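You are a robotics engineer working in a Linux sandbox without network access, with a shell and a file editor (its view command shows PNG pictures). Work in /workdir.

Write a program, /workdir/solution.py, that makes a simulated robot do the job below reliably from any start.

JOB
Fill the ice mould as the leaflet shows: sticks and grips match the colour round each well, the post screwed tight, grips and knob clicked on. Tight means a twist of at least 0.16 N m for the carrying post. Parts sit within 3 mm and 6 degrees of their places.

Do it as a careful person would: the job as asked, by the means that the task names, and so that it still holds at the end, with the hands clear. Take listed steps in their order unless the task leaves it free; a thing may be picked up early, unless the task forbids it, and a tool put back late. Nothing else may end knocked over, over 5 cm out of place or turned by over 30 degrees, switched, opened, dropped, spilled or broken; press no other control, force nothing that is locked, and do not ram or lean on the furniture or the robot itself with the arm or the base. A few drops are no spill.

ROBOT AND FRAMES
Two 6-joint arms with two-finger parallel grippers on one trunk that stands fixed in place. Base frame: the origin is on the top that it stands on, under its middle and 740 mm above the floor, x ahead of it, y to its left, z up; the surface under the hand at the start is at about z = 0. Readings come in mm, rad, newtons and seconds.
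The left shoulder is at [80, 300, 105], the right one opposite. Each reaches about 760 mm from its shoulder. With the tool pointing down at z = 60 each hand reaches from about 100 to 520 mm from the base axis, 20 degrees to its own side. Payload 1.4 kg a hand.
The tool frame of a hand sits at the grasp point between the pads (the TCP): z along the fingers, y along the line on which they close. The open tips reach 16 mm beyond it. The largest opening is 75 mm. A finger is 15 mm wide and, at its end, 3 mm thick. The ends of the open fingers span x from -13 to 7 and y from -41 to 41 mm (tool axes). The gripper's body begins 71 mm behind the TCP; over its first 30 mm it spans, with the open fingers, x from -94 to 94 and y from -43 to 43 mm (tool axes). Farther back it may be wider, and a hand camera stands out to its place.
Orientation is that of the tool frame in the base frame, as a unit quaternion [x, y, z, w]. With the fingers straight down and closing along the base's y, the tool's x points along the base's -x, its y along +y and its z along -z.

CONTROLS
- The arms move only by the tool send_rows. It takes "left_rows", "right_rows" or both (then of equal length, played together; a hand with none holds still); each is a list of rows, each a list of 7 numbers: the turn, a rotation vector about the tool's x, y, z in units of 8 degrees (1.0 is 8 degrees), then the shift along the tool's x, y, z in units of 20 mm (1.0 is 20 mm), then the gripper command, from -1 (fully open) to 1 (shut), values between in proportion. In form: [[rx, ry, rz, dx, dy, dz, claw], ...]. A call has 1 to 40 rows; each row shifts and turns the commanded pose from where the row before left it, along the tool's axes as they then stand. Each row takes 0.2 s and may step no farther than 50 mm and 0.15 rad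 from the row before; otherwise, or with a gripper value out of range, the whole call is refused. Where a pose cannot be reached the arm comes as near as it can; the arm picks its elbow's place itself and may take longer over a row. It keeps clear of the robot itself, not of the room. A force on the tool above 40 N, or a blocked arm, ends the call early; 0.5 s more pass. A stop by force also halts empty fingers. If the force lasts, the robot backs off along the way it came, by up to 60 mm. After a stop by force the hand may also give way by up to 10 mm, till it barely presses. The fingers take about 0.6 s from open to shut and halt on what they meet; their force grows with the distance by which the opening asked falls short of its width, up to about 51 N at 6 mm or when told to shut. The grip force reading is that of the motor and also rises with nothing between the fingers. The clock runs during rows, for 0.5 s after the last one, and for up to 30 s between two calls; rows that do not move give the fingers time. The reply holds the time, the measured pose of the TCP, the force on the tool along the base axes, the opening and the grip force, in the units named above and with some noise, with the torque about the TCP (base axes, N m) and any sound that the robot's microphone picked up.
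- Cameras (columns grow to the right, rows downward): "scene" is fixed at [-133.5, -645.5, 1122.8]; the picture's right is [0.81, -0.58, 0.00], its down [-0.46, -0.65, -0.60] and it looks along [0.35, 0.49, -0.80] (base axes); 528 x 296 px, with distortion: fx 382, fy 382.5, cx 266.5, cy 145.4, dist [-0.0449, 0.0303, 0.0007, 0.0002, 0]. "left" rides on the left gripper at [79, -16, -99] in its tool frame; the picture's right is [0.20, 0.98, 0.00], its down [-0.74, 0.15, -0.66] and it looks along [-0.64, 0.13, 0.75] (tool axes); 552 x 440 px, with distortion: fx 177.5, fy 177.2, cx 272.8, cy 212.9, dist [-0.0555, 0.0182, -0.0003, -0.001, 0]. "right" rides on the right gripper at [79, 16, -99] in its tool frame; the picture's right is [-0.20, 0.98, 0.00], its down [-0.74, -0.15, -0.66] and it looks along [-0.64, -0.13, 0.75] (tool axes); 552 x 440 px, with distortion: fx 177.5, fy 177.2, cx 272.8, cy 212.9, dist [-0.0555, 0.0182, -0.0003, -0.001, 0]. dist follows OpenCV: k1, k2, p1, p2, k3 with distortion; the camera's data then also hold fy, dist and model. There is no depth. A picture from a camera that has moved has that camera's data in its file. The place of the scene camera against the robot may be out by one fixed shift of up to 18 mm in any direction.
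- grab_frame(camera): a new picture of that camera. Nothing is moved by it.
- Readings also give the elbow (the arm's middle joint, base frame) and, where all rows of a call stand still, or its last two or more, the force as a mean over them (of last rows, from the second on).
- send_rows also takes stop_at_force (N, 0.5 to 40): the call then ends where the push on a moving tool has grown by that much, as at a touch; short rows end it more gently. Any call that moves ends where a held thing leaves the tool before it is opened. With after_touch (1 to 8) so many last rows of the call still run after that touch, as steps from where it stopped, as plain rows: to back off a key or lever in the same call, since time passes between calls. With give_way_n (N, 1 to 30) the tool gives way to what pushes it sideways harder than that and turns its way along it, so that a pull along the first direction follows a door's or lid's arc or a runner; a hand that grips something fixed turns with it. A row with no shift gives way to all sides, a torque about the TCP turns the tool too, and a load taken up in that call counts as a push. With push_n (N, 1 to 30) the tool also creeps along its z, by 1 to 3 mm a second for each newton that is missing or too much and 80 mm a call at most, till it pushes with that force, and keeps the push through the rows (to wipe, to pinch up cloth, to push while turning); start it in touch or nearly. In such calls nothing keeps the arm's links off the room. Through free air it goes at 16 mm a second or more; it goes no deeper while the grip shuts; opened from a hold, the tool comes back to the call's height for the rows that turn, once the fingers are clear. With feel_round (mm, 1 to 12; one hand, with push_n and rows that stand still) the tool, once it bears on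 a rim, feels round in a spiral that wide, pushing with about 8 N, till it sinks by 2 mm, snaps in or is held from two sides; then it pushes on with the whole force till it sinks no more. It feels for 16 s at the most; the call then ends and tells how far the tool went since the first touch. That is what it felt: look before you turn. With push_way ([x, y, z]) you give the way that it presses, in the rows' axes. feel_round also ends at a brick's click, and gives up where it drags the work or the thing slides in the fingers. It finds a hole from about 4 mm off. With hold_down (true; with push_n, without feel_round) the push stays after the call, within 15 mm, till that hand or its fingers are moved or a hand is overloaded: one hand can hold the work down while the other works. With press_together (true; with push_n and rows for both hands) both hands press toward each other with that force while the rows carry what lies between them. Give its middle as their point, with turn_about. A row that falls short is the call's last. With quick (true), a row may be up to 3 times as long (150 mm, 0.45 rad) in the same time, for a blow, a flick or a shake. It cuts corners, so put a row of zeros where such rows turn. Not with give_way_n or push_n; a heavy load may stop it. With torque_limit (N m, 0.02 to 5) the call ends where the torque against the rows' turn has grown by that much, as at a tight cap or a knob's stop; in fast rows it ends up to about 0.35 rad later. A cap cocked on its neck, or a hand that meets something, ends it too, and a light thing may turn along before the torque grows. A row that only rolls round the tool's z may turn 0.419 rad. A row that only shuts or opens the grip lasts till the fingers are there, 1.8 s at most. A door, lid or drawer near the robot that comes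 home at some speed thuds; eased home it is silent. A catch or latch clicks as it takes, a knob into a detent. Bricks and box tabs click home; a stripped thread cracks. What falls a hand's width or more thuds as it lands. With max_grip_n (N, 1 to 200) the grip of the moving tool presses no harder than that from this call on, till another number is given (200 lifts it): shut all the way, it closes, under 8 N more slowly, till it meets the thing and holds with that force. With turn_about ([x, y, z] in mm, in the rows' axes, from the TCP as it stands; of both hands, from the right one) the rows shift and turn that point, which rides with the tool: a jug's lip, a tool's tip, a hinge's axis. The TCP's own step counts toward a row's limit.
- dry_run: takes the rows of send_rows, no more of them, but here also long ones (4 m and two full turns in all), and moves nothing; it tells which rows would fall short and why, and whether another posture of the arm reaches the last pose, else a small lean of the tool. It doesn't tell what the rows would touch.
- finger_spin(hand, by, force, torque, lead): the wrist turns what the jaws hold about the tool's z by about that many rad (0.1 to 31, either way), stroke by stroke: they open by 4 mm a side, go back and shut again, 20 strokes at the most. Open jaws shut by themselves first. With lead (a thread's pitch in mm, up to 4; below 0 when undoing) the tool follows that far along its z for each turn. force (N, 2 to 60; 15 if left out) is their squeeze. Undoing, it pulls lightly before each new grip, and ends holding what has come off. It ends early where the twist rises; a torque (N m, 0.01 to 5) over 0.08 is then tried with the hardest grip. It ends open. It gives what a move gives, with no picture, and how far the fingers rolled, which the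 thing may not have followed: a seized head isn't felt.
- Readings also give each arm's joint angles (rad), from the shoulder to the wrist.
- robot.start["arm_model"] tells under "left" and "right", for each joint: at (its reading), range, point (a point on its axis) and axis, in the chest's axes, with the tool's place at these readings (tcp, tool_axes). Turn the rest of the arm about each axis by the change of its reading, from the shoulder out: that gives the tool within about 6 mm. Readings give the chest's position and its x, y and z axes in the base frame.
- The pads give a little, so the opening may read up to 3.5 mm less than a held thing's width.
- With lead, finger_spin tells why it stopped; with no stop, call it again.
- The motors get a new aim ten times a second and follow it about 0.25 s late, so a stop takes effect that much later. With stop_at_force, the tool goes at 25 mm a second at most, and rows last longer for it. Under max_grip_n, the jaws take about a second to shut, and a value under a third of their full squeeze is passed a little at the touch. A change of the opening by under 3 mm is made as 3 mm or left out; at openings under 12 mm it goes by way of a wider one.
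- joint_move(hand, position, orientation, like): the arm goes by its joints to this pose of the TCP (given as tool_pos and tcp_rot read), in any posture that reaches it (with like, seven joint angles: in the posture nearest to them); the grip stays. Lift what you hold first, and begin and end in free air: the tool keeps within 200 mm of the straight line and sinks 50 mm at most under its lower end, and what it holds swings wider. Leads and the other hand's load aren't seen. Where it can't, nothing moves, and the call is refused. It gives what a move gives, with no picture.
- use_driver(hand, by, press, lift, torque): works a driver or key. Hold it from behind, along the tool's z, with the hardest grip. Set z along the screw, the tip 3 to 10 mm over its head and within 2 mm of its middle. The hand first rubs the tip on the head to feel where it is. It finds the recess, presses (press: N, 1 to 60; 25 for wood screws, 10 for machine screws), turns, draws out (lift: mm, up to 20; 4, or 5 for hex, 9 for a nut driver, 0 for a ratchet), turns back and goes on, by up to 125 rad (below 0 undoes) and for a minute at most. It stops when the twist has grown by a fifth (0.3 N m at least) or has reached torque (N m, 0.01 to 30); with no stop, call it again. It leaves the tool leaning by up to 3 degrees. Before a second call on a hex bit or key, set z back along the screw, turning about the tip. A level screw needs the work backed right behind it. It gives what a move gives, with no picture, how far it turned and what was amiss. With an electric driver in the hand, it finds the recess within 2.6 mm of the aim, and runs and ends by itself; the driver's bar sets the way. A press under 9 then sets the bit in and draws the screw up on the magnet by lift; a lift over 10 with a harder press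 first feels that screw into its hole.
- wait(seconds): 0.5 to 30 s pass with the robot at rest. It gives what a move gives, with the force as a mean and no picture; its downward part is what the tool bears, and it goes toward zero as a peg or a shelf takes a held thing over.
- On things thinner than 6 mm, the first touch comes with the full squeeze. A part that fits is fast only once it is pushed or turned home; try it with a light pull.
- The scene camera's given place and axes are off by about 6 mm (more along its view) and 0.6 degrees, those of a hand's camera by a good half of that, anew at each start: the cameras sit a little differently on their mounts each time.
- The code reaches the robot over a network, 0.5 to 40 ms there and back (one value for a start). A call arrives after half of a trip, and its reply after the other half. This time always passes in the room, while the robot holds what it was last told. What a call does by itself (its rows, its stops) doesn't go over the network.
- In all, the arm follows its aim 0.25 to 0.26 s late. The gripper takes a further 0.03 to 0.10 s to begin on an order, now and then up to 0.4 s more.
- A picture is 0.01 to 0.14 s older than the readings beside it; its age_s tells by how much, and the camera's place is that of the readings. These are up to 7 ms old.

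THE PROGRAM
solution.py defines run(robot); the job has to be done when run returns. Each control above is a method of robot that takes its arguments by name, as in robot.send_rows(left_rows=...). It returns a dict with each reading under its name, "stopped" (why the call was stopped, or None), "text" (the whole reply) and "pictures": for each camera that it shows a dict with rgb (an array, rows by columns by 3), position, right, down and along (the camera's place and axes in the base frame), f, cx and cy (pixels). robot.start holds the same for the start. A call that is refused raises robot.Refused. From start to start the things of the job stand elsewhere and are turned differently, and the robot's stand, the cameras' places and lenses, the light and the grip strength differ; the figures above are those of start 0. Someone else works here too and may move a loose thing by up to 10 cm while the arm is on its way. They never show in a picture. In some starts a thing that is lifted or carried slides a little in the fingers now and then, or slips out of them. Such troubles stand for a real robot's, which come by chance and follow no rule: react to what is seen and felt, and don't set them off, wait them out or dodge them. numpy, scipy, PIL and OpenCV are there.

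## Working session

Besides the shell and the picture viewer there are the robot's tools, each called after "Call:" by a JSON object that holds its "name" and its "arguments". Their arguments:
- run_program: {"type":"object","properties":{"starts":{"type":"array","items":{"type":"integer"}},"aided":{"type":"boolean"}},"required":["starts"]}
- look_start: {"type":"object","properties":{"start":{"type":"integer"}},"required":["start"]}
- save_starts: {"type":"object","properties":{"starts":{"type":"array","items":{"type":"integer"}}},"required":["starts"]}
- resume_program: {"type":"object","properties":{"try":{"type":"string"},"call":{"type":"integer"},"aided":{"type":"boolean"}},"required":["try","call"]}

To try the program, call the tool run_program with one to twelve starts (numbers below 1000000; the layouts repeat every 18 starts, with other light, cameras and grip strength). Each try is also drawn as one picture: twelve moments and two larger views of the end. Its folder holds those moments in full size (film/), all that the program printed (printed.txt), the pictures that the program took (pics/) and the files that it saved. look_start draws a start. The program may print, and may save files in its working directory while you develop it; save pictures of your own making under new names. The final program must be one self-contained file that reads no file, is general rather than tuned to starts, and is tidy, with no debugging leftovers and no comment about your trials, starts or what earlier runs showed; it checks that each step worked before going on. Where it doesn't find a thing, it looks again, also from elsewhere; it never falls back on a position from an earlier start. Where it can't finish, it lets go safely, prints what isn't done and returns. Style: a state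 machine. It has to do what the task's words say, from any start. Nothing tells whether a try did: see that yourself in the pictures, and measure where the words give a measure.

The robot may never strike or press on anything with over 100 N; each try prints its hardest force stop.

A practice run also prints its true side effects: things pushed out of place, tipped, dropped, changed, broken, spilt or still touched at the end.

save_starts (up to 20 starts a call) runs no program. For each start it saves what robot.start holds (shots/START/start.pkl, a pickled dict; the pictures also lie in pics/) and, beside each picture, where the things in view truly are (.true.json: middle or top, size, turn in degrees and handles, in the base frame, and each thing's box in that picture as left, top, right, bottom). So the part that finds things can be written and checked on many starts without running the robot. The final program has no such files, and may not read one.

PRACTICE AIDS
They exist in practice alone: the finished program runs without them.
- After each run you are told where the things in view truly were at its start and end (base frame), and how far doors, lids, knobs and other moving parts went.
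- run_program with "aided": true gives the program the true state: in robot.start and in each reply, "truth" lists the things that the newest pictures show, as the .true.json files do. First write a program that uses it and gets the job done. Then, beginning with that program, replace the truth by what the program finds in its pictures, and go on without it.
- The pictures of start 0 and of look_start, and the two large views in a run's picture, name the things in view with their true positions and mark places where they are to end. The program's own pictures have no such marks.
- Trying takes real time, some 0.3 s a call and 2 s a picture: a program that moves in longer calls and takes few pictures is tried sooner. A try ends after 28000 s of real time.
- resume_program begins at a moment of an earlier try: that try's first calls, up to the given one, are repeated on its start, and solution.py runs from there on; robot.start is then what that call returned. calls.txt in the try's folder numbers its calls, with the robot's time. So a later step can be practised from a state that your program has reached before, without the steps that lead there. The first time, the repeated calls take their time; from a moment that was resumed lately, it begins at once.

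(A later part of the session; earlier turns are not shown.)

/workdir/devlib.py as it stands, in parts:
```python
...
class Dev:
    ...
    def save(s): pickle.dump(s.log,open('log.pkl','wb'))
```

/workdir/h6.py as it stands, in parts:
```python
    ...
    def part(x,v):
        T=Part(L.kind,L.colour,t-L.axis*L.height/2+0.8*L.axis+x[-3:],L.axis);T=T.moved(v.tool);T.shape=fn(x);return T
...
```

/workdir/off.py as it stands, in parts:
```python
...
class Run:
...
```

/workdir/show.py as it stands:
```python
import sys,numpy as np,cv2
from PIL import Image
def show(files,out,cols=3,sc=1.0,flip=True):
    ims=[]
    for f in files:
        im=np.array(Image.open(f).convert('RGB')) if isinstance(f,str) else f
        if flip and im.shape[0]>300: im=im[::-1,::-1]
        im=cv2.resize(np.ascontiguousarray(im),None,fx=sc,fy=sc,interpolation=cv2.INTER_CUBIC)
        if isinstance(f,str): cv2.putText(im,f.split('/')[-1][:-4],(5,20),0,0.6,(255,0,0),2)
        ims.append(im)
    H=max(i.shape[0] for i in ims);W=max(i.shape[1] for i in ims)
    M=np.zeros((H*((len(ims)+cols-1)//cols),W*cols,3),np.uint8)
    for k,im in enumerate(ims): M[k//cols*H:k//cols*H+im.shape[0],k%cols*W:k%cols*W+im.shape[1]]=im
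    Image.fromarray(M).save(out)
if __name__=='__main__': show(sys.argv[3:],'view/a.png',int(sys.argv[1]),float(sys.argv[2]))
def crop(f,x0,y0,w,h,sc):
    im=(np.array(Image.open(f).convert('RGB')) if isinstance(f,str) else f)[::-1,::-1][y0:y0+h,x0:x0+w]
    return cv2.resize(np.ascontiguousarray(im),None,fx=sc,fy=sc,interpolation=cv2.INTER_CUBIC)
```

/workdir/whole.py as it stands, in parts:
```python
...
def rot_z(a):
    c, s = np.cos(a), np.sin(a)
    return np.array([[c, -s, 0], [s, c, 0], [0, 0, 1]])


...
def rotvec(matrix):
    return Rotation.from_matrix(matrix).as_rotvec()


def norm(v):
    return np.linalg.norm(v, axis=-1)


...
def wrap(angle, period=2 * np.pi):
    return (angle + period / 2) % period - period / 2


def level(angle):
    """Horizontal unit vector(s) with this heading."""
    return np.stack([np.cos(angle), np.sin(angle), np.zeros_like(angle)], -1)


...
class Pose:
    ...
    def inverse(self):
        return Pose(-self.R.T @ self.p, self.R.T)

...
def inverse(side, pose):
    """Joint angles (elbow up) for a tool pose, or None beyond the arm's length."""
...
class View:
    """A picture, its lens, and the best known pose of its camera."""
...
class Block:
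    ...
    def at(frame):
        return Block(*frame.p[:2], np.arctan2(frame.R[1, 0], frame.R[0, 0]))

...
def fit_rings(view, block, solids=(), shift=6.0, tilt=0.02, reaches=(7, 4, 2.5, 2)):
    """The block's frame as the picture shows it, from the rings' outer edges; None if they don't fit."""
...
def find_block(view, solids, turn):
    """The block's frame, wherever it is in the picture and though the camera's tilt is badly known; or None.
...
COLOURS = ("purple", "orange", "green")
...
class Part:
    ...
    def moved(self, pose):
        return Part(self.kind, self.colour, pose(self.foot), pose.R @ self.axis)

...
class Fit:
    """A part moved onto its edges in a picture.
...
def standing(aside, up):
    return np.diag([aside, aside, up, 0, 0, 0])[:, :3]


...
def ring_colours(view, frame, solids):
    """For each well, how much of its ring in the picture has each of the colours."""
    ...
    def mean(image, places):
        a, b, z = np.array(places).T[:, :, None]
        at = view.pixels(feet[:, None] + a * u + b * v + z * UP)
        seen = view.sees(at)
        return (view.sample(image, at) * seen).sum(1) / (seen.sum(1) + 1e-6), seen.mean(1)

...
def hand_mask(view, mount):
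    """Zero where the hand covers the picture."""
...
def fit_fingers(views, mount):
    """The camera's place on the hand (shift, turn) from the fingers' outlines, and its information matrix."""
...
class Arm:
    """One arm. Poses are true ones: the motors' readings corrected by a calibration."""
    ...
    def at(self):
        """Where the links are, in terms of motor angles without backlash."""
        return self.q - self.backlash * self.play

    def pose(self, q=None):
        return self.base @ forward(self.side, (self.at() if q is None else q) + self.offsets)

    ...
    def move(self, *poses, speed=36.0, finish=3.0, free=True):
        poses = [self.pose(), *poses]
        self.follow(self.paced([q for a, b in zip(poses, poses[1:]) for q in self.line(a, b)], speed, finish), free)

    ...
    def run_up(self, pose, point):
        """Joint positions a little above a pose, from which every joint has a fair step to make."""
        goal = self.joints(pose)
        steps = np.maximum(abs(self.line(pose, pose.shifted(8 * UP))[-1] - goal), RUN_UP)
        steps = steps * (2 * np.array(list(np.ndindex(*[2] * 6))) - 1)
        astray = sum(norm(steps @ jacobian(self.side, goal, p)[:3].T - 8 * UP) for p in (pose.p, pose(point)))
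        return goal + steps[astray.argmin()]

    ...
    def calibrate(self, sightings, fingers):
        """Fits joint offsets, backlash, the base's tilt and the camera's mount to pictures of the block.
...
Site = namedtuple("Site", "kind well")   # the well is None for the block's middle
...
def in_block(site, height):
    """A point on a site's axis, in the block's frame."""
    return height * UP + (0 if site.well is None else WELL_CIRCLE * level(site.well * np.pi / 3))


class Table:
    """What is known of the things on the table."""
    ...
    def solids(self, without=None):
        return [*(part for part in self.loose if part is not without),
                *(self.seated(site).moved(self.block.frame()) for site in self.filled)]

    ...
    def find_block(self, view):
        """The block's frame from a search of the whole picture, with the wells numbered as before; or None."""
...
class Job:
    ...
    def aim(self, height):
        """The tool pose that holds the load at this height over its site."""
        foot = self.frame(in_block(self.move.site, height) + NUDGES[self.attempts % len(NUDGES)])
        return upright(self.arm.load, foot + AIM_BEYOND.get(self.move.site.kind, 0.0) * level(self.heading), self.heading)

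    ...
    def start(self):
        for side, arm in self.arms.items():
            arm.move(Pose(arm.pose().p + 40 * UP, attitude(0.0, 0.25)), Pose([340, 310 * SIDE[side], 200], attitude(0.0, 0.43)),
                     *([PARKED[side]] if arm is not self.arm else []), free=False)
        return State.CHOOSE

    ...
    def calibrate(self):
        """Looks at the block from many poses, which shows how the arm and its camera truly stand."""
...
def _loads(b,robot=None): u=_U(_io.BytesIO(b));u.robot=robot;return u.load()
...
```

```bash
cd /workdir && cat q_158.py | head -20; cat > q_153.py <<'E'
"""q_153.py RUN first-picture: per picture, the sticks' offsets as seen offline"""
import sys,glob,json,numpy as np
from PIL import Image
from lib import *
np.set_printoptions(precision=1,suppress=True,linewidth=200)
def raw(f):
    d=json.load(open(f[:-4]+'.json'));d['rgb']=np.array(Image.open(f).convert('RGB'));return d
run,first,turn=sys.argv[1],int(sys.argv[2]),np.radians(float(sys.argv[3])+120)
turn=wrap(turn,np.pi/3)
for f in sorted(glob.glob('runs/%s/pics/*t.png'%run)):
    n=int(f.split('/')[-1][:3])
    if n<first: continue
    v=View(raw(f));solids=[Part('post',None,[0,0,0])]+[Part('tube',None,in_block(Site('tube',k),-19)) for k in range(6)]
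    fr=find_block(v,solids,turn)
    if fr is None or norm(fr.p-v.pose.p)>330: continue
    col=[COLOURS[k] for k in ring_colours(v,fr,[s.moved(fr) for s in solids]).argmax(1)];out=[]
    sticks=[Part('stick',col[k],in_block(Site('stick',k),-15)).moved(fr) for k in range(6)]
    for k,s in enumerate(sticks):
        ft=Fit(v,s,standing(2,.05),[solids[0].moved(fr)]+[o for o in sticks if o is not s],48)
        d=(ft.part.foot-s.foot)[:2]
        out.append('%s%5.1f%5.1f'%(col[k][0],*d) if ft.agreed>.6 and ft.shown>.6 else ' '*11)
    print(n,f[-9:-4],' | '.join(out),flush=True)
print([(64*level(turn+k*np.pi/3))[:2].round() for k in range(6)])
E
OMP_NUM_THREADS=1 python3 q_153.py 043_start153 380 -90
```

```text
from whole import *
import glob,json,sys
from PIL import Image
np.set_printoptions(precision=2,suppress=True,linewidth=200)
def pic(f,gap=75.0):
    d=json.load(open(f[:-4]+'.json'));d['rgb']=np.array(Image.open(f).convert('RGB'));v=View(d);v.gap=gap
    s=1 if 'left' in f else -1
    R=np.array([[.2*s,.98,0],[-.74,.15*s,-.66],[-.64,.13*s,.75]]).T;u,_,w=np.linalg.svd(R);v.mount=Pose([79,-16*s,-99],u@w);v.free*=hand_mask(v,v.mount);return v
if __name__=='__main__':
  for f in sorted(glob.glob('runs/043_start158/pics/*left.png'))[1:36]:
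    v=pic(f);sc,b=search_block(v,v.pose);fr=find_block(v,[],0.0)
    print(f[-12:-9],v.pose.p,'score %.2f'%sc,b.centre[:2],None if fr is None else (fr.p,np.degrees(Block.at(fr).turn).round(1)))
380 _left o  0.2 -0.2 |             |             |             |             |            
386 _left o  0.2 -0.4 |             |             |             |             |            
391 _left             |             |             |             |             |            
395 _left             |             |             |             |             |            
399 _left             |             |             |             |             | g  0.7 -1.3
411 _left o -0.1  0.1 |             |             |             |             |            
413 _left o -0.1  0.0 |             |             |             |             |            
415 _left o -0.4  0.4 |             |             |             |             |            
419 _left o -0.2 -0.1 | p -1.6  1.4 |             |             |             |            
422 _left o -0.4  0.3 | p -1.5  1.1 |             |             |             |            
427 _left o -0.3  0.4 |             |             |             |             |            
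429 _left o -0.0  0.0 |             |             |             |             |            
431 _left o -0.4  0.3 |             |             |             |             |            
436 _left o -0.3  0.2 | p -0.0 -0.9 |             |             |             |            
447 _left             | p  0.1 -0.6 |             |             |             |            
449 _left             | p -0.1 -0.7 |             |             |             |            
451 _left             | p  0.0 -0.6 |             |             |             | g  0.7 -0.1
453 _left             | p  0.0 -0.7 |             |             |             | g  0.8 -1.2
457 _left             | p  0.1 -0.7 |             |             | p -0.6 -0.3 | g  0.6 -1.7
469 _left o  0.6  0.5 |             |             |             | p -0.5 -0.8 | g  0.1 -0.8
471 _left o -0.1 -0.2 |             |             |             | p -0.6 -0.6 | g  0.6 -1.3
473 _left o -0.4  0.2 |             |             |             | p -0.5 -0.6 | g  0.6 -1.2
475 _left             |             |             |             | p -0.5 -1.2 | g  0.6 -1.4
479 _left             | p  0.4 -1.1 | g -0.0 -1.4 |             | p -0.5 -1.0 | g  0.3 -0.9
491 _left             | p  0.3 -1.1 | g -0.0 -0.9 |             | p -0.7 -0.5 |            
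493 _left             | p  0.7 -1.3 | g -0.1 -0.7 |             | p -0.6 -0.7 |            
495 _left             | p  0.1 -1.1 | g -0.3 -1.0 |             | p -0.3 -0.6 |            
499 _left             | p  0.6 -1.0 | g -0.2 -0.9 | o -1.5  0.6 | p -0.9 -0.4 | g  0.9 -1.1
502 _left             | p  0.2 -1.0 | g -0.1 -0.8 | o -1.7  0.5 | p -0.7 -0.6 | g  0.9 -1.4
507 _left             | p  0.1 -0.8 | g -0.0 -0.9 |             | p -0.8 -0.4 |            
509 _left             | p  0.6 -1.1 | g -0.1 -0.8 |             | p -0.6 -0.6 |            
511 _left             | p  0.3 -1.1 | g -0.1 -0.7 |             | p -0.6 -0.5 |            
513 _left             | p  0.6 -1.1 | g -0.0 -0.7 |             | p -0.6 -0.7 |            
515 _left             | p  0.0 -0.9 | g -0.0 -0.9 |             | p -0.4 -1.0 |            
519 _left             | p  0.4 -1.1 | g -0.2 -0.9 | o -1.7  0.8 | p -0.8 -0.6 | g  0.6 -1.0
522 _left             | p  0.2 -1.0 | g -0.1 -0.6 | o -1.7  0.9 | p -0.7 -0.7 | g  1.1 -1.4
528 _left             | p  0.1 -0.9 | g -0.1 -0.7 |             | p -0.7 -0.5 |            
530 _left             | p  0.4 -1.2 | g -0.0 -0.8 |             | p -0.7 -0.7 |            
532 _left             | p  0.4 -1.1 | g -0.2 -0.8 |             | p -0.6 -0.3 |            
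534 _left             | p -0.2 -0.9 | g -0.0 -0.8 |             | p -0.3 -0.9 |            
538 _left             | p  0.2 -1.0 | g -0.1 -0.8 | o -0.1 -0.7 | p -0.8 -0.6 | g  0.5 -1.0
553 right o  0.1  0.4 |             | g  0.1 -0.6 | o -0.1 -0.7 |             |            
555 right o  0.4  0.3 |             |             | o -0.2 -0.9 |             |            
558 right o  0.3  0.3 |             |             | o -0.0 -0.9 |             |            
578 right o -0.1  0.2 |             |             | o  0.0 -1.2 |             |            
580 right o  0.1  0.1 |             |             | o  0.2 -1.1 |             |            
582 right o -0.0  0.2 |             |             | o -0.2 -1.5 |             |            
584 right o  0.0  0.2 |             |             | o  0.1 -1.1 |             |            
586 right o  0.2  0.2 |             |             | o  0.1 -1.1 |             |            
606 right             |             |             | o -0.2 -1.4 |             | g  1.1  0.1
608 right             |             |             | o -0.2 -1.6 |             | g  1.1 -0.1
610 right             |             |             | o -0.1 -1.5 |             | g  1.0 -0.0
612 right             |             |             | o -0.1 -1.4 |             | g  1.1 -0.0
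614 right             |             |             | o -0.2 -0.9 | p -0.3  0.2 | g  1.1  0.0
623 right             |             |             |             | p -0.5 -0.0 | g  1.0 -0.2
632 right             |             |             |             | p  0.2 -0.5 | g  0.7 -1.2
634 right             |             |             |             | p  0.2 -0.6 | g  0.8 -0.7
636 right             |             |             |             | p  0.1 -0.5 | g  0.7 -0.4
638 right             |             |             |             | p  0.1 -0.6 | g  0.8 -0.4
640 right             |             |             |             | p  0.0 -0.6 | g  0.6 -0.3
642 right             |             |             |             | p  0.0 -0.5 | g  0.7 -0.2
647 right             |             |             |             | p  0.0 -0.6 | g  0.7 -1.3
659 right             |             |             |             | p -0.2 -0.3 |            
661 right             |             |             |             | p -0.4 -0.2 |            
664 right             |             |             |             | p -0.2 -0.2 |            
666 right             |             |             |             | p -0.3 -0.1 |            
668 right             |             |             |             | p -0.3 -0.0 |            
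670 right             |             |             |             | p -0.2 -0.1 |            
672 right             |             |             |             | p -0.2 -0.3 |            
674 right             |             |             |             | p -0.2 -0.3 |            
676 right             |             |             |             | p -0.3 -0.3 |            
678 right             |             |             |             | p -0.3  0.0 |            
683 right             |             |             |             | p -0.2 -0.3 |            
695 right             |             |             |             |             |            
697 right             |             |             |             |             |            
699 right             |             |             |             |             |            
701 right             |             |             |             |             |            
707 right             |             |             |             |             |            
718 right             |             |             |             |             |            
720 right             |             |             |             |             |            
722 right             |             |             |             |             |            
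724 right             |             |             |             |             |            
730 right             |             |             |             |             |            
[array([ 55., -32.]), array([55., 32.]), array([ 0., 64.]), array([-55.,  32.]), array([-55., -32.]), array([ -0., -64.])]
```

```bash
cd /workdir && ls runs | cut -d_ -f1 | uniq -c | tail -12; OMP_NUM_THREADS=1 python3 q_net.py 042 2>&1 | tail -12; sed -n 625,657p runs/043_start153/calls.txt
```

```text
      1 032
      1 033
      2 034
      1 035
      6 036
     12 037
     12 038
     12 039
      6 040
     12 041
     12 042
     12 043
before, base                       n 72 mean [0.24 0.16] sd [0.88 0.73] p50/90/100 [0.92 1.85 2.78]
before, stick heading              n 72 mean [0.07 0.3 ] sd [0.87 0.73] p50/90/100 [0.92 1.85 2.78]
change, grip heading, no rock      n 57 mean [-0.14 -0.25] sd [0.45 0.47] p50/90/100 [0.   1.   1.41]
change, grip heading, 1 rock       n 14 mean [ 0.04 -0.2 ] sd [0.75 0.68] p50/90/100 [1.   1.41 2.24]
change, grip heading, 2+ rocks     n  1 mean [ 0.62 -0.78] sd [0. 0.] p50/90/100 [1. 1. 1.]
end, base                          n 72 mean [ 0.35 -0.08] sd [0.89 0.89] p50/90/100 [1.11 2.03 2.78]
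run means sd [0.34 0.35] within [0.8  0.65]
625 775.2 s send_rows
626 775.2 s grab_frame
627 777.4 s send_rows
628 777.5 s grab_frame
629 779.3 s send_rows
630 780.6 s send_rows
631 781.6 s send_rows
632 783.1 s send_rows
633 783.2 s grab_frame
634 783.3 s dry_run
635 784.0 s joint_move
636 787.2 s send_rows
637 787.2 s grab_frame
638 789.0 s send_rows
639 789.0 s grab_frame
640 790.0 s send_rows
641 791.6 s send_rows
642 791.6 s grab_frame
643 792.5 s joint_move
644 796.1 s send_rows
645 796.1 s grab_frame
646 797.8 s send_rows
647 797.8 s grab_frame
648 799.4 s send_rows
649 799.4 s grab_frame
650 801.6 s send_rows
651 801.7 s grab_frame
652 803.5 s send_rows
653 804.8 s send_rows
654 805.8 s send_rows
655 807.3 s send_rows
656 807.3 s grab_frame
657 808.2 s joint_move
```

```bash
cd /workdir && sed -n 596,636p runs/043_start153/calls.txt | awk '{printf "%s:%s:%s ",$1,$2,$4}'; python3 - <<'E'
import show,numpy as np
from PIL import Image
fs=['runs/043_start153/pics/%d_right.png'%n for n in (659,661,664,666,668,670,672,674,676,678,683)]
ims=[show.crop(f,170,110,220,200,1.45) for f in fs];ims.append(ims[0]*0)
Image.fromarray(np.vstack([np.hstack(ims[k:k+4]) for k in (0,4,8)])).save('view/a.png')
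E
```

```text
596:745.4:send_rows 597:747.0:send_rows 598:747.0:grab_frame 599:747.1:dry_run 600:747.9:joint_move 601:751.9:send_rows 602:752.0:grab_frame 603:753.8:send_rows 604:753.8:grab_frame 605:754.8:send_rows 606:756.4:send_rows 607:756.4:grab_frame 608:757.3:joint_move 609:760.3:send_rows 610:760.3:grab_frame 611:761.9:send_rows 612:762.0:grab_frame 613:763.6:send_rows 614:763.6:grab_frame 615:765.8:send_rows 616:765.8:grab_frame 617:768.1:send_rows 618:768.1:grab_frame 619:770.3:send_rows 620:770.3:grab_frame 621:771.9:send_rows 622:772.0:grab_frame 623:773.5:send_rows 624:773.6:grab_frame 625:775.2:send_rows 626:775.2:grab_frame 627:777.4:send_rows 628:777.5:grab_frame 629:779.3:send_rows 630:780.6:send_rows 631:781.6:send_rows 632:783.1:send_rows 633:783.2:grab_frame 634:783.3:dry_run 635:784.0:joint_move 636:787.2:send_rows 
```

View /workdir/view/a.png

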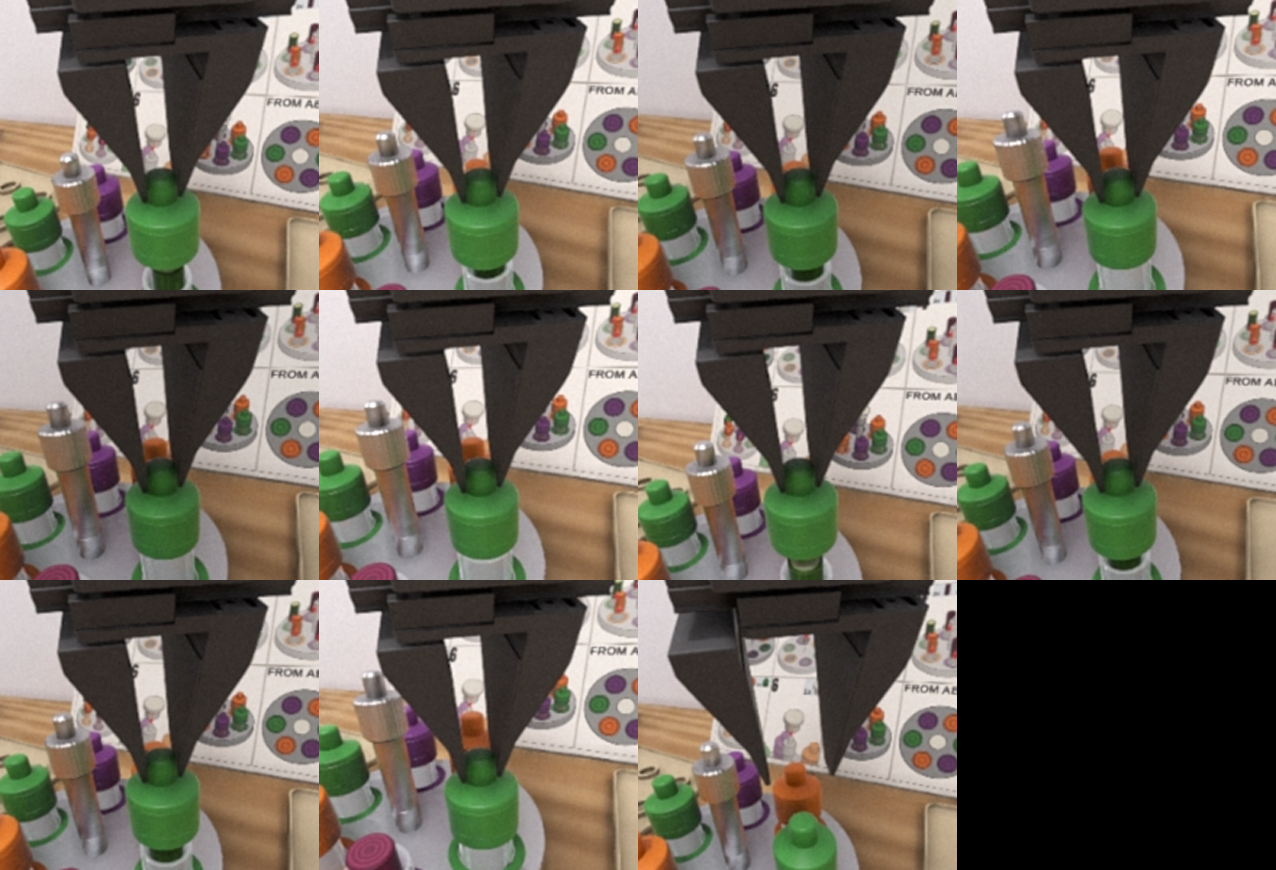

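```bash
cd /workdir && OMP_NUM_THREADS=1 python3 q_bias.py 042 2>&1 | tail -8; cat q_catch.py; cat off.py
```

```text
('grip', 'right') 72 13 caught 0.21 true-seen [-0.91  0.1  -0.39] sd [0.64 0.54 0.48] seen [0.73 0.17] tilt 0.5 lean 20 corr lean/far -0.28 -0.61
('knob', 'right') 12 12 caught 0.00 true-seen [-0.14  0.13 -0.7 ] sd [0.37 0.48 0.49] seen [-0.63 -0.03] tilt 0.4 lean 23 corr lean/far -0.15 0.07
('post', 'right') 12 12 caught 0.00 true-seen [ 0.16  0.13 -1.59] sd [0.74 0.56 0.94] seen [0.32 0.29] tilt 0.5 lean 22 corr lean/far 0.3 -0.2
('stick', 'left') 70 70 caught 0.00 true-seen [-0.41  0.26 -0.42] sd [1.16 0.66 1.15] seen [-0.15 -0.05] tilt 1.4 lean 24 corr lean/far 0.21 0.08
('tube', 'left') 67 67 caught 0.24 true-seen [ 0.13  0.02 -0.9 ] sd [0.59 0.63 0.5 ] seen [-0.25 -0.09] tilt 0.5 lean 21 corr lean/far 0.27 -0.31
('tube', 'right') 5 5 caught 0.00 true-seen [ 0.62 -0.01 -1.25] sd [0.4  0.51 0.44] seen [0.35 0.19] tilt 0.2 lean 19 corr lean/far 0.93 -0.92
"""q_catch.py RUNPREFIX..: first lowering of each grip, in the hand's heading frame"""
from off import *
import os
rows=[]
for d in sorted(sum((glob.glob('runs/%s*'%p) for p in sys.argv[1:]),[])):
    R=Run(os.path.basename(d));done=set()
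    for a,b in zip(R.states,R.states[1:]):
        if a['state']!='LOWER': continue
        j=whole._loads(a['job']);site=j.move.site
        if site.kind!='grip' or site.well in done: continue
        done.add(site.well);n=a['n'];arm=j.arm
        T0,T1=R.calls[n][2]['truth'],R.calls[n+1][2]['truth'];bl=[t for t in T0 if 'block' in t['name']]
        if not bl: continue
        bl=bl[0];B=j.table.block;tb=Block(*bl['centre'][:2],B.turn+wrap(np.radians(bl['yaw']+120)-B.turn,np.pi/3));w=tb.well(site.well)[:2]
        H=rot_z(-j.heading)[:2,:2]
        f=lambda T,k:min([t for t in T if k in t['name']],key=lambda t:norm(np.array(t['centre'][:2])-w),default=None)
        xy=lambda t:H@(np.array(t['centre'][:2])-w) if t and norm(np.array(t['centre'][:2])-w)<9 else np.array([np.nan]*2)
        u0,u1,g0,g1=f(T0,'tube'),f(T1,'tube'),f(T0,'grip'),f(T1,'grip')
        o0=rot_z(-j.heading)@j.frame.R@j.load_offset()
        q=np.delete(np.array(R.calls[n+1][2][arm.side+'_joint angles']),2);p1=arm.pose(q-arm.backlash*arm.play)(arm.load.foot)
        o1=rot_z(-j.heading)@(p1-j.frame(in_block(site,0)))
        rows.append([*xy(u0),*xy(u1),u1['tilt'],*xy(g0),g0['tilt'] if g0 else -1,*xy(g1),g1['foot_top_z'][0] if g1 else -1,*o0,*o1,np.degrees(np.arccos(-arm.load.axis[2])),np.degrees(wrap(j.heading-arm.bearing(p1))),b['n']-n])
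x=np.array(rows);np.save('/tmp/catch.npy',x);c=x[:,19]>2
print(len(x),'caught',c.mean())
def rep(l,X): X=X[~np.isnan(X).any(1)];print('%-34s n%3d mean %s sd %s'%(l,len(X),X.mean(0),X.std(0)))
for l,m in(('caught',c),('free',~c)):
    print(l);rep(' tube moved',x[m,2:4]-x[m,0:2]);rep(' tube tilt',x[m,4:5]);rep(' true grip above',x[m,5:7]);rep(' true grip - tube above',x[m,5:7]-x[m,0:2]);rep(' true grip low',x[m,8:10]);rep(' seen above',x[m,11:14]);rep(' arm low',x[m,14:17]);rep(' true-seen above',x[m,5:7]-x[m,11:13]);rep(' lean, turn',x[m,17:19])
from whole import *
import whole
import pickle,glob,sys,time
from show import show
np.set_printoptions(precision=2,suppress=True,linewidth=200)
class Run:
    def __init__(s,name):
        s.dir=sorted(glob.glob('/workdir/runs/%s/'%name))[0];f=open(s.dir+'rec.pkl','rb');s.calls={};s.looks={};s.states=[];n=None;pend=[]
        while True:
            try: x=pickle.load(f)
            except Exception: break
            if x[0]=='start': s.start=x[2]
            elif x[0]=='note':
                if n is None: n=x[2]['n']
                if x[1]=='look': s.looks[x[2]['n']]=x[2]['data']
                if x[1]=='state': s.states.append(x[2])
            else: n=(n or 0)+1;s.calls[n]=x
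    def job(s,n):
        st=[x for x in s.states if x['n']<=n][-1];j=whole._loads(st['job']);j.state=st["state"];j.table.__dict__.setdefault("begun",True);[a.__dict__.setdefault("mishaps",[]) for a in j.arms.values()];return j
    def view(s,n):
        d=whole._loads(s.looks[n]);r=s.calls[n][2];v=View(r['pictures'][d['side']]);v.__dict__.update(d);v.free*=hand_mask(v,v.mount);v.truth=r.get('truth');v.n=n;return v
    def q(s,n,side): return np.delete(np.array(s.calls[n][2][side+'_joint angles']),2)
    def commands(s,n):
        """joint commands of the rows of call n (valid while never astray)"""
        out=None;cmd={h:forward(h,np.delete(np.array(s.start[h+'_joint angles']),2)) for h in SIDE}
        st=[x for x in s.states if x['n']<n][-1];j=whole._loads(st['job']);cmd={h:a.command for h,a in j.arms.items()}
        for k in range(st['n']+1,n+1):
            name,kw,r=s.calls[k]
            if name=="joint_move": cmd[kw["hand"]]=Pose(kw["position"],Rotation.from_quat(kw["orientation"]).as_matrix())
            if name=='send_rows':
                h='left' if 'left_rows' in kw else 'right';out=[]
                for row in kw[h+'_rows']:
                    cmd[h]=cmd[h]@Pose(np.array(row[3:6])*20,rot(np.radians(8)*np.array(row[:3])));out.append(inverse(h,cmd[h]))
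        return h,np.array(out)
def draw(v,curves,sc=2,pose=None,box=None,col=(255,0,0)):
    im=cv2.resize(np.clip(v.rgb,0,255).astype(np.uint8),None,fx=sc,fy=sc,interpolation=cv2.INTER_CUBIC)
    for k,X in enumerate(curves):
        if len(X)==0: continue
        uv=v.pixels(X,pose) if X.shape[-1]==3 else X
        for u in uv:
            if abs(u).max()<2000: cv2.circle(im,tuple(np.round(((u+.5)*sc-.5)*8).astype(int)),7,[(255,0,0),(0,255,255),(255,255,0),(0,0,255)][k%4] if col is None else col,-1,cv2.LINE_AA,3)
    if box is not None:
        x,y,w,h=[int(b*sc) for b in box];im=np.pad(im,((h,h),(w,w),(0,0)))[y+h-h//2:y+2*h-h//2,x+w-w//2:x+2*w-w//2]
    return im[::-1,::-1].copy()
def rings(b): return np.repeat(b.well(np.arange(6)),40,0)+RING_RADIUS*np.tile(level(np.arange(40)*np.pi/20),(6,1))
def out(ims,cols=3): show(ims,'/workdir/view/a.png',cols,flip=False)
class Done(BaseException): pass
class Replay:
    class Refused(Exception): pass
    def __init__(s,R,n=0,stop=10**9): s.R,s.start,s.n,s.stop=R,R.start,n,stop
    def __getattr__(s,name):
        def call(**kw):
            s.n+=1
            if s.n>s.stop or s.n not in s.R.calls: raise Done
            c=s.R.calls[s.n];assert c[0]==name,(s.n,c[0],name);return c[2]
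        return call
def replay(R,n0=0,stop=10**9):
    rb=Replay(R,n0,stop)
    if n0: st=[x for x in R.states if x['n']==n0][0];j=whole._loads(st['job'],rb);s=State[st['state']]
    else: j=Job(rb);s=State.START
    try: j.run(s)
    except Done: pass
    return j
```

```bash
cd /workdir; grep -B14 -A12 -m2 "ROCK grip" runs/042_start85/log.txt | cut -c1-170
```

```text
#610 t=767 PICK right orange grip at [ 285.16 -226.95    4.31] -> Site(kind='grip', well=2) merit 18 lean 22
      fit[pick] orange grip shown 1.00 agreed 0.98 moved [0.43 0.88 0.35]
      fit[pick] orange grip shown 0.82 agreed 0.82 moved [ 0.54 -0.98  0.18]
      #616 jaws (0,) gap 16.1 moved [ 0.29 -0.1  -0.03] F [-0.9 -2.9  4.6] T [0.01 0.12 0.08]
      #617 follow* err [-0.06 -0.08 -0.79] rot 1 F [-0.5  2.  -3.8] T [ 0.08 -0.13 -0.09] gap 16.1
      load moved along -0.1 across 0.6 y -0.3 pivot 0.0
      load [13.72 -0.18 51.03] [-0.37 -0.   -0.93]
#618 t=775 CARRY 
#620 t=780 ALIGN 
      #621 sight dblock [ 0.23 -0.32 -0.12] tilt [ 1. -0.] offset [-0.04  2.07 63.92] true-seen [  33.6  -292.29  -89.83] tilt 0
      #623 sight dblock [-0.14  0.08 -0.16] tilt [ 0. -1.] offset [-0.04 -0.24 47.54] true-seen [  32.81 -290.1   -73.44] tilt 0
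#623 t=782 LOWER 
      #624 follow* err [0.15 0.96 5.17] rot 6 F [ 2.1  1.9 11.9] T [-0.01  0.13  0.05] gap 16.1
      #625 sight dblock [ 0.04 -0.38 -0.95] tilt [1. 3.] offset [ 1.79  1.71 30.09] true-seen [  32.03 -292.76  -55.09] tilt 0
      ROCK grip
      #626 follow* err [-0.6  -0.15 -1.42] rot 9 F [-4.8 -6.7 -3.8] T [ 0.08 -0.09 -0.03] gap 16.1
      #627 sight dblock [-0.59  0.96 -0.44] tilt [ 1. -1.] offset [ 0.9   0.52 22.89] true-seen [  33.33 -291.1   -48.52] tilt 0
#627 t=786 CLICK 
   #628 send_rows: None ['heard: snap']
      #628 press 20.0 [-2.32 -3.85 -5.57] F [ 0.5  1.4 21.7] T [ 0.15 -0.03 -0.01] snap
      #629 press 0 [-1.11  0.94 -1.08] F [ 0.1 -0.9 -0.1] T [-0.04  0.   -0.01] snap
#629 t=789 RELEASE 
      #630 jaws (32,) gap 32.2 moved [-0.12  0.09  0.08] F [ 1.3 -1.4 -0.2] T [0.02 0.01 0.  ]
      #631 follow* err [ 1.77 -0.37 -1.71] rot 5 F [-3.8 -5.1 -4.6] T [ 0.11 -0.07 -0.08] gap 32.2
#631 t=792 CHECK 
      #632 sight dblock [ 0.27 -0.05  0.21] tilt [-1.  0.] 
      fit[check] orange grip shown 1.00 agreed 0.89 moved [0.45 0.56 3.12]
--
      fit[pick] green grip shown 1.00 agreed 0.92 moved [0.15 0.8  0.54]
      fit[pick] green grip shown 0.80 agreed 0.86 moved [ 0.84 -0.52  0.97]
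      #651 jaws (0,) gap 16.1 moved [ 0.11  0.44 -0.21] F [-0.5 -2.2  5. ] T [0.   0.13 0.05]
      #652 follow* err [-0.3   0.28 -1.28] rot 2 F [-0.3  0.1 -5.2] T [-0.01 -0.11 -0.03] gap 16.1
      load moved along 0.1 across -0.3 y -0.2 pivot 0.0
      load [10.26 -0.31 52.68] [-0.24  0.   -0.97]
#653 t=816 CARRY 
#655 t=819 ALIGN 
      #656 sight dblock [-0.39 -1.37 -0.04] tilt [4. 2.] offset [-0.78  2.06 62.35] true-seen [-0.06 -1.32 -0.45] tilt 0
      #658 sight dblock [ 0.7  -0.09 -0.06] tilt [4. 1.] offset [-0.84  1.51 48.47] true-seen [-0.13 -0.73 -0.49] tilt 0
      #660 sight dblock [ 0.07  0.13 -0.09] tilt [2. 1.] offset [ 1.04 -1.16 48.25] true-seen [ 0.13 -1.04 -0.22] tilt 0
#660 t=823 LOWER 
      #661 follow* err [0.08 0.65 5.92] rot 3 F [ 2.8  0.5 10.5] T [-0.05  0.13  0.03] gap 16.1
      #662 sight dblock [-0.14  0.3  -0.02] tilt [ 3. -0.] offset [ 1.29  0.55 29.91] true-seen [-0.37 -0.67  0.12] tilt 0
      ROCK grip
      #663 follow* err [-0.2   0.3  -1.31] rot 4 F [-4.8 -4.1 -4.6] T [ 0.08 -0.1   0.01] gap 16.1
      #664 sight dblock [ 0.31 -0.5  -0.28] tilt [3. 1.] offset [ 0.72  0.87 22.86] true-seen [ 0.28 -0.75  0.35] tilt 0
#664 t=827 CLICK 
   #665 send_rows: None ['heard: snap']
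      #665 press 20.0 [-0.04 -1.72 -3.77] F [ 0.9  1.5 21.2] T [ 0.15 -0.07 -0.02] snap
      #666 press 0 [ 0.51 -0.01 -1.27] F [-0.3  0.3 -2.5] T [ 0.07 -0.08  0.01] snap
#666 t=830 RELEASE 
      #667 jaws (32,) gap 32.2 moved [-0.21  0.38  0.08] F [ 0.  -0.7 -1.1] T [ 0.04 -0.04 -0.02]
      #668 follow* err [ 0.44 -0.47 -0.27] rot 1 F [-6.4 -2.9 -4.1] T [ 0.07 -0.06 -0.11] gap 32.2
#668 t=832 CHECK 
      #669 sight dblock [-0.72  0.43 -0.27] tilt [3. 3.] 
      fit[check] green grip shown 1.00 agreed 0.91 moved [0.34 0.85 1.8 ]
```

```bash
cd /workdir && cat q_shift.py; OMP_NUM_THREADS=1 python3 q_shift.py 038 039 040 042 2>&1 | tail -20; OMP_NUM_THREADS=1 python3 q_net.py 037 038 039 040 042 2>&1 | tail -12
```

```text
"""q_shift.py RUNPREFIX..: at which call the stick under a grip moves"""
from off import *
import os
ev=[]
for d in sorted(sum((glob.glob('runs/%s*'%p) for p in sys.argv[1:]),[])):
    R=Run(os.path.basename(d));L=open(d+'/log.txt').read().split('\n')
    rocks=set()
    for i,l in enumerate(L):
        if 'ROCK' in l:
            m=re.search(r'#(\d+)',L[i+1]);rocks.add(int(m.group(1)))
    st=R.states;cur=None
    for a,b in zip(st,st[1:]):
        if a['state'] in('ALIGN','LOWER','CLICK','RELEASE','CHECK'):
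            j=whole._loads(a['job']);site=j.move.site
            if not site or site.kind!='grip': continue
            for n in range(a['n']+1,b['n']+1):
                T0,T1=R.calls[n-1][2].get('truth'),R.calls[n][2].get('truth')
                if not T0 or not T1: continue
                bl=[t for t in T1 if 'block' in t['name']]
                if not bl: continue
                B=j.table.block;tb=Block(*bl[0]['centre'][:2],B.turn+wrap(np.radians(bl[0]['yaw']+120)-B.turn,np.pi/3));w=tb.well(site.well)[:2]
                f=lambda T,k:min([np.array(t['centre'][:2])-w for t in T if k in t['name']] or [np.array([99,99])],key=norm)
                s0,s1=f(T0,'stick'),f(T1,'stick')
                if norm(s0)>9 or norm(s1)>9: continue
                tag='ROCK' if n in rocks else a['state']+':'+R.calls[n][0]
                ev.append((d[5:],site.well,n,tag,s0,s1,j.arm.side))
import collections
C=collections.defaultdict(list)
for e in ev: C[e[3]].append(norm(e[5]-e[4]))
for k,v in C.items(): v=np.array(v);print(k,len(v),'moved',(v>0).sum(),'>1.5',(v>1.5).sum(),'max',v.max().round(1))
for e in ev:
    if norm(e[5]-e[4])>1.5: print(*e)
pickle.dump(ev,open('/tmp/ev.pkl','wb'))
040_start80 1 594 ROCK [1.4  1.19] [-0.6  -0.81] right
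040_start80 3 717 ROCK [0.71 1.12] [-1.29 -0.88] right
040_start81 0 541 LOWER:send_rows [-1.17  0.15] [0.83 1.15] right
040_start81 0 543 ROCK [0.83 1.15] [-1.17  0.15] right
040_start81 5 614 LOWER:send_rows [-0.17 -0.15] [1.83 0.85] right
040_start81 5 616 ROCK [1.83 0.85] [-0.17 -1.15] right
040_start81 3 700 LOWER:send_rows [-1.83  0.85] [1.17 3.85] right
040_start81 3 706 LOWER:send_rows [1.17 3.85] [-1.83 -1.15] right
040_start82 1 531 LOWER:send_rows [ 0.24 -0.23] [2.24 0.77] right
040_start82 4 665 LOWER:send_rows [-0.24 -0.77] [0.76 1.23] right
040_start83 1 556 LOWER:send_rows [-1.53 -0.44] [-0.53  2.56] right
040_start83 0 619 LOWER:send_rows [-0.19  0.91] [ 1.81 -0.09] right
040_start83 3 643 LOWER:send_rows [ 0.19 -0.91] [2.19 0.09] right
040_start83 3 645 ROCK [2.19 0.09] [-0.81 -0.91] right
040_start83 4 691 ROCK [ 2.53 -0.56] [ 0.53 -1.56] right
042_start137 5 564 ROCK [ 2.34 -0.65] [ 0.34 -0.65] right
042_start146 2 606 ROCK [1.44 1.46] [ 1.44 -0.54] right
042_start85 2 624 LOWER:send_rows [ 0.53 -0.44] [0.53 1.56] right
042_start88 3 562 LOWER:send_rows [-0.42 -0.32] [-0.42  1.68] right
042_start94 3 743 LOWER:send_rows [-0.76 -0.09] [1.24 0.91] right
Traceback (most recent call last):
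  File "/workdir/q_net.py", line 8, in <module>
    Tend=R.calls[max(R.calls)][2]['truth'];bl=[t for t in Tend if 'block' in t['name']][0]
         ~~~~~~~~~~~~~~~~~~~~~~~~^^^^^^^^^
KeyError: 'truth'
```

```bash
cd /workdir && OMP_NUM_THREADS=1 python3 q_catch.py 042 2>&1 | tail -22; cat > q_astray.py <<'E'
from off import *
import os
rows=[];cnt=[]
for d in sorted(sum((glob.glob('runs/%s*'%p) for p in sys.argv[1:]),[])):
    R=Run(os.path.basename(d))
    for a,b in zip(R.states,R.states[1:]):
        if a['state']=='ALIGN':
            j=whole._loads(b['job'])
            if j.arm.load and j.arm.load.kind=='grip': cnt.append((b['n']-a['n']+1)//2)
        if a['state']!='LOWER': continue
        j=whole._loads(a['job']);site=j.move.site;arm=j.arm
        if site.kind!='grip': continue
        g=j.aim(35);ab=arm.pose(arm.run_up(g,arm.load.foot));H=rot_z(-j.heading)
        rows.append([*(H@(ab(arm.load.foot)-g(arm.load.foot))),np.degrees(norm(rotvec(ab.R@g.R.T))),*(H@(arm.pose()(arm.load.foot)-j.aim(49)(arm.load.foot)))])
x=np.array(rows);print(x.mean(0),x.std(0),np.percentile(norm(x[:,:2]),[10,50,90,100]),np.percentile(x[:,2],[0,10,50,90,100]));print(Counter(cnt))
E
OMP_NUM_THREADS=1 python3 q_astray.py 042
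```

```text
72 caught 0.20833333333333334
caught
 tube moved                        n 15 mean [ 0.72 -0.06] sd [0.72 0.64]
 tube tilt                         n 15 mean [2.47] sd [2.12]
 true grip above                   n  2 mean [ 0.36 -1.11] sd [0.12 1.22]
 true grip - tube above            n  2 mean [ 0.03 -0.67] sd [0.52 1.51]
 true grip low                     n  2 mean [ 0.33 -0.44] sd [0.4  0.29]
 seen above                        n 15 mean [ 0.78  0.18 48.37] sd [0.69 0.66 1.31]
 arm low                           n 15 mean [ 1.18  0.33 29.04] sd [1.   1.02 0.57]
 true-seen above                   n  2 mean [-0.54 -0.58] sd [0.02 0.31]
 lean, turn                        n 15 mean [19.1   0.84] sd [3.8  6.36]
free
 tube moved                        n 57 mean [-0.25 -0.09] sd [0.58 0.49]
 tube tilt                         n 57 mean [0.09] sd [0.28]
 true grip above                   n 11 mean [-0.55  0.18] sd [0.78 0.93]
 true grip - tube above            n 11 mean [-0.62  0.13] sd [0.59 0.78]
 true grip low                     n 11 mean [0.12 0.29] sd [0.78 0.47]
 seen above                        n 57 mean [ 0.72  0.17 48.55] sd [0.64 0.65 1.2 ]
 arm low                           n 57 mean [ 0.99  0.23 24.02] sd [0.6  1.18 1.22]
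 true-seen above                   n 11 mean [-1.07 -0.05] sd [0.59 0.51]
 lean, turn                        n 57 mean [20.87  0.01] sd [3.33 7.61]
[-0.25 -0.44  6.95  2.29 -0.34  0.24 -0.49] [0.83 2.2  5.48 0.15 0.67 0.65 1.23] [0.9  2.24 3.66 4.18] [ 1.25  1.52  3.73 14.07 14.83]
Counter({3: 30, 2: 28, 4: 12, 5: 2})
```

```bash
cd /workdir && cat > q_158d.py <<'E'
from q_158 import *
import pickle,os,time
def raw(f):
    d=json.load(open(f[:-4]+'.json'));d['rgb']=np.array(Image.open(f).convert('RGB'));return d
class Rb: pass
rb=Rb();rb.start=pickle.load(open('shots/158/start.pkl','rb'))
arm=Arm(rb,'left');table=Table();F=sorted(glob.glob('runs/043_start158/pics/*left.png'))
def tour(F):
  views,sightings=[arm.first_view],[]
  for f in F:
    view=View(raw(f));q=inverse('left',view.pose@arm.given_mount.inverse());arm.play=np.sign(q-arm.q);arm.q=q
    view.q,view.play,view.gap=q,arm.play,75.0;view.pose=arm.pose()@arm.mount;view.free*=hand_mask(view,arm.mount);views.append(view)
    tr=fit_rings(view,table.block,[],10,.04,(10,7,4,2.5,2)) if sightings else None;t=time.time()
    frame=table.find_block(view);t=time.time()-t
    if frame is None: print(f[-12:-9],'none');continue
    d=frame.p-table.block.centre if table.block else 0;dt=(np.degrees(Block.at(frame).turn-table.block.turn)) if table.block else 0
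    table.votes+=ring_colours(view,frame,[]);sightings.append((view,frame.inverse()@view.pose));fingers=fit_fingers(views,arm.given_mount)
    table.block,m=arm.calibrate(sightings,fingers);ms=[m]
    while m>1.5 and len(sightings)>1: del sightings[0];table.block,m=arm.calibrate(sightings,fingers);ms.append(m)
    print(f[-12:-9],'track',None if tr is None else norm(tr.p-frame.p).round(1),'moved',d,'%.1f'%dt,len(sightings),np.array(ms),'%.1fs'%t,(arm.offsets*1000).round())
    if len(sightings)==8: sightings=[];print()
tour(F[1:34])
E
OMP_NUM_THREADS=1 python3 q_158d.py; sed -n '/^def calibration_poses/,/^def /p' src/f_plan.py
```

```text
006 none
010 track None moved 0 0.0 1 [0.01] 0.2s [ -0.   4. -11. -37. -12.  -3.]
013 track 0.0 moved [6.26 1.26 0.74] 0.2 2 [0.14] 0.2s [  0.  11.  -9. -53.  -1.  50.]
017 track 0.0 moved [ 1.04 -0.41  1.02] -0.0 3 [0.2] 0.2s [  0.  34. -36. -50.  -3.  47.]
020 track None moved [ -6.07   8.8  -14.07] 0.0 1 [6.11 4.77 2.58 0.01] 0.2s [ -0.  -5. -28. -55. -16.   0.]
024 track None moved [ 11.38 -16.72  31.23] 0.2 2 [0.92] 0.2s [ -0. -24.  48. -66. -22. -50.]
027 track None moved [12.61 -5.51 10.86] 0.4 2 [2.75 0.2 ] 0.2s [  0.   4.  -0. -48.  31.  16.]
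031 track None moved [ -7.23   8.57 -13.03] -0.1 2 [9.45 0.17] 0.2s [  0.  29. -45. -34.   6.  50.]
034 track 0.0 moved [-0.86  0.94 -0.31] -0.2 3 [0.4] 0.2s [  0.  22. -42. -36.   5.  56.]
038 track 0.0 moved [ 0.14  1.08 -0.87] -0.1 4 [0.58] 0.2s [  0.  20. -35. -37.  -0.  60.]
041 track None moved [ 5.01 -8.45 13.22] 0.2 3 [7.43 6.3  0.55] 0.2s [  0.  -2.  16. -50.  13.  52.]
045 track 0.0 moved [-4.39  1.15 -3.79] -0.4 2 [1.66 1.82 0.17] 0.2s [ -0. -50.  91. -92.   3.  16.]
048 track 0.0 moved [ 7.5  -3.82  4.46] 0.2 3 [0.89] 0.2s [  0.   9.  -1. -37.  -6.  63.]
052 track 0.0 moved [-2.05  5.97 -7.36] 0.3 3 [4.86 0.62] 0.2s [  0.  -8. -14. -39. -23.  70.]
055 track 0.0 moved [-1.27 -0.86 -1.52] -0.2 4 [1.01] 0.2s [  0.   7. -18. -51. -16.  67.]
059 track 0.0 moved [1.18 0.18 2.31] 0.0 5 [1.33] 0.2s [  0.  11. -18. -47.  -5.  65.]
062 track 0.0 moved [-3.23  3.46 -4.81] -0.1 4 [3.66 3.51 0.82] 0.2s [  0.  -1.  30. -79.  27.  40.]
066 track None moved [ 5.76 -9.16 12.13] -0.4 3 [5.63 6.31 0.58] 0.2s [  0. -43.  89. -89.  25.  69.]
069 track 0.1 moved [-3.46  5.16 -8.14] 0.2 1 [6.64 4.51 3.06 0.  ] 0.2s [ -0.   3.  -8. -29. -17.   2.]
073 track 0.0 moved [-4.61 -1.97  1.04] -0.0 2 [0.18] 0.2s [  0.  12. -14. -44.  -1.  41.]
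077 track 0.0 moved [-0.1  -0.91  1.3 ] -0.2 3 [0.25] 0.2s [  0.  28. -31. -44.  -6.  48.]
080 track 0.0 moved [ 0.69  3.03 -0.92] 0.2 4 [0.51] 0.2s [  0.  30. -32. -40.  -6.  59.]
084 track 0.0 moved [-0.49  0.55 -0.17] 0.1 5 [0.52] 0.2s [  0.  29. -35. -36.  -5.  58.]
088 track 0.0 moved [ 0.34 -1.47 -0.35] 0.0 6 [0.78] 0.2s [  0.  29. -24. -48.  -4.  57.]
096 none
100 track 0.0 moved [-1.18  1.27 -1.65] -0.0 7 [0.89] 0.2s [  0.  36. -23. -56.  -2.  59.]
104 track 0.0 moved [-0.29 -0.12  0.33] -0.0 8 [0.91] 0.2s [  0.  34. -24. -55.  -2.  59.]

107 track None moved [ 0.22 -0.85 -0.09] -0.1 1 [0.01] 0.2s [  0.   9. -14. -48. -14.   7.]
111 track 0.0 moved [ 0.31 -1.34 -0.91] 0.3 2 [0.15] 0.2s [  0.  14. -17. -49.   5.  50.]
114 track 0.0 moved [-1.04  1.13  0.08] -0.0 3 [0.3] 0.2s [  0.  19. -22. -50.   3.  57.]
118 track 0.0 moved [0.34 1.54 0.88] 0.0 4 [0.54] 0.2s [  0.  22. -10. -65.  -1.  58.]
121 track 0.0 moved [ 0.75 -2.24  1.65] -0.1 5 [0.92] 0.2s [  0.  29. -28. -55.   3.  56.]
125 track 0.0 moved [1.29 0.07 2.82] -0.0 6 [1.08] 0.2s [  0.  29. -31. -56.   9.  56.]
def calibration_poses(arm, block, done, count, obstacles, random):
    """Joint positions, as unlike each other and the done ones as can be, from which the rings are in view."""
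    shape, found = arm.shape(), []
    rings = np.vstack([block.well(np.arange(6)) + aside for aside in 22 * level(np.arange(4) * np.pi / 2)])
    for _ in range(6000):
        pose = Pose(block.centre + random.uniform([-130, -130, 50], [70, 130, 170]),
                    attitude(arm.bearing(block.centre) + random.uniform(-1.1, 1.1), random.uniform(0, 0.65)))
        camera = pose @ arm.mount
        toward = camera.p - block.centre
        if norm(toward) > 260 or toward[2] < 0.6 * norm(toward) or joint_room(arm.joints(pose)) < 0.1:
            continue
        if arm.view.sees(arm.view.pixels(rings, camera)).mean() > 0.9 and obstacles.clearance(pose(shape)) > 26:
            found.append(arm.joints(pose))
        if len(found) == 200:
            break
    if len(found) < count:
        raise Trouble("the %s arm can't get the block in view" % arm.side)
    found, chosen = np.array(found), [arm.at(), *done]
    for _ in range(count):
        chosen.append(found[norm((found[:, None] - np.array(chosen)) * [1, 2, 2, 1.5, 1.5, 0.7]).min(1).argmax()])
    chosen, tour = chosen[-count:], [arm.at()]
    while chosen:
        tour.append(chosen.pop(int(np.argmin([norm(q - tour[-1]) for q in chosen]))))
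    return tour[1:]
```

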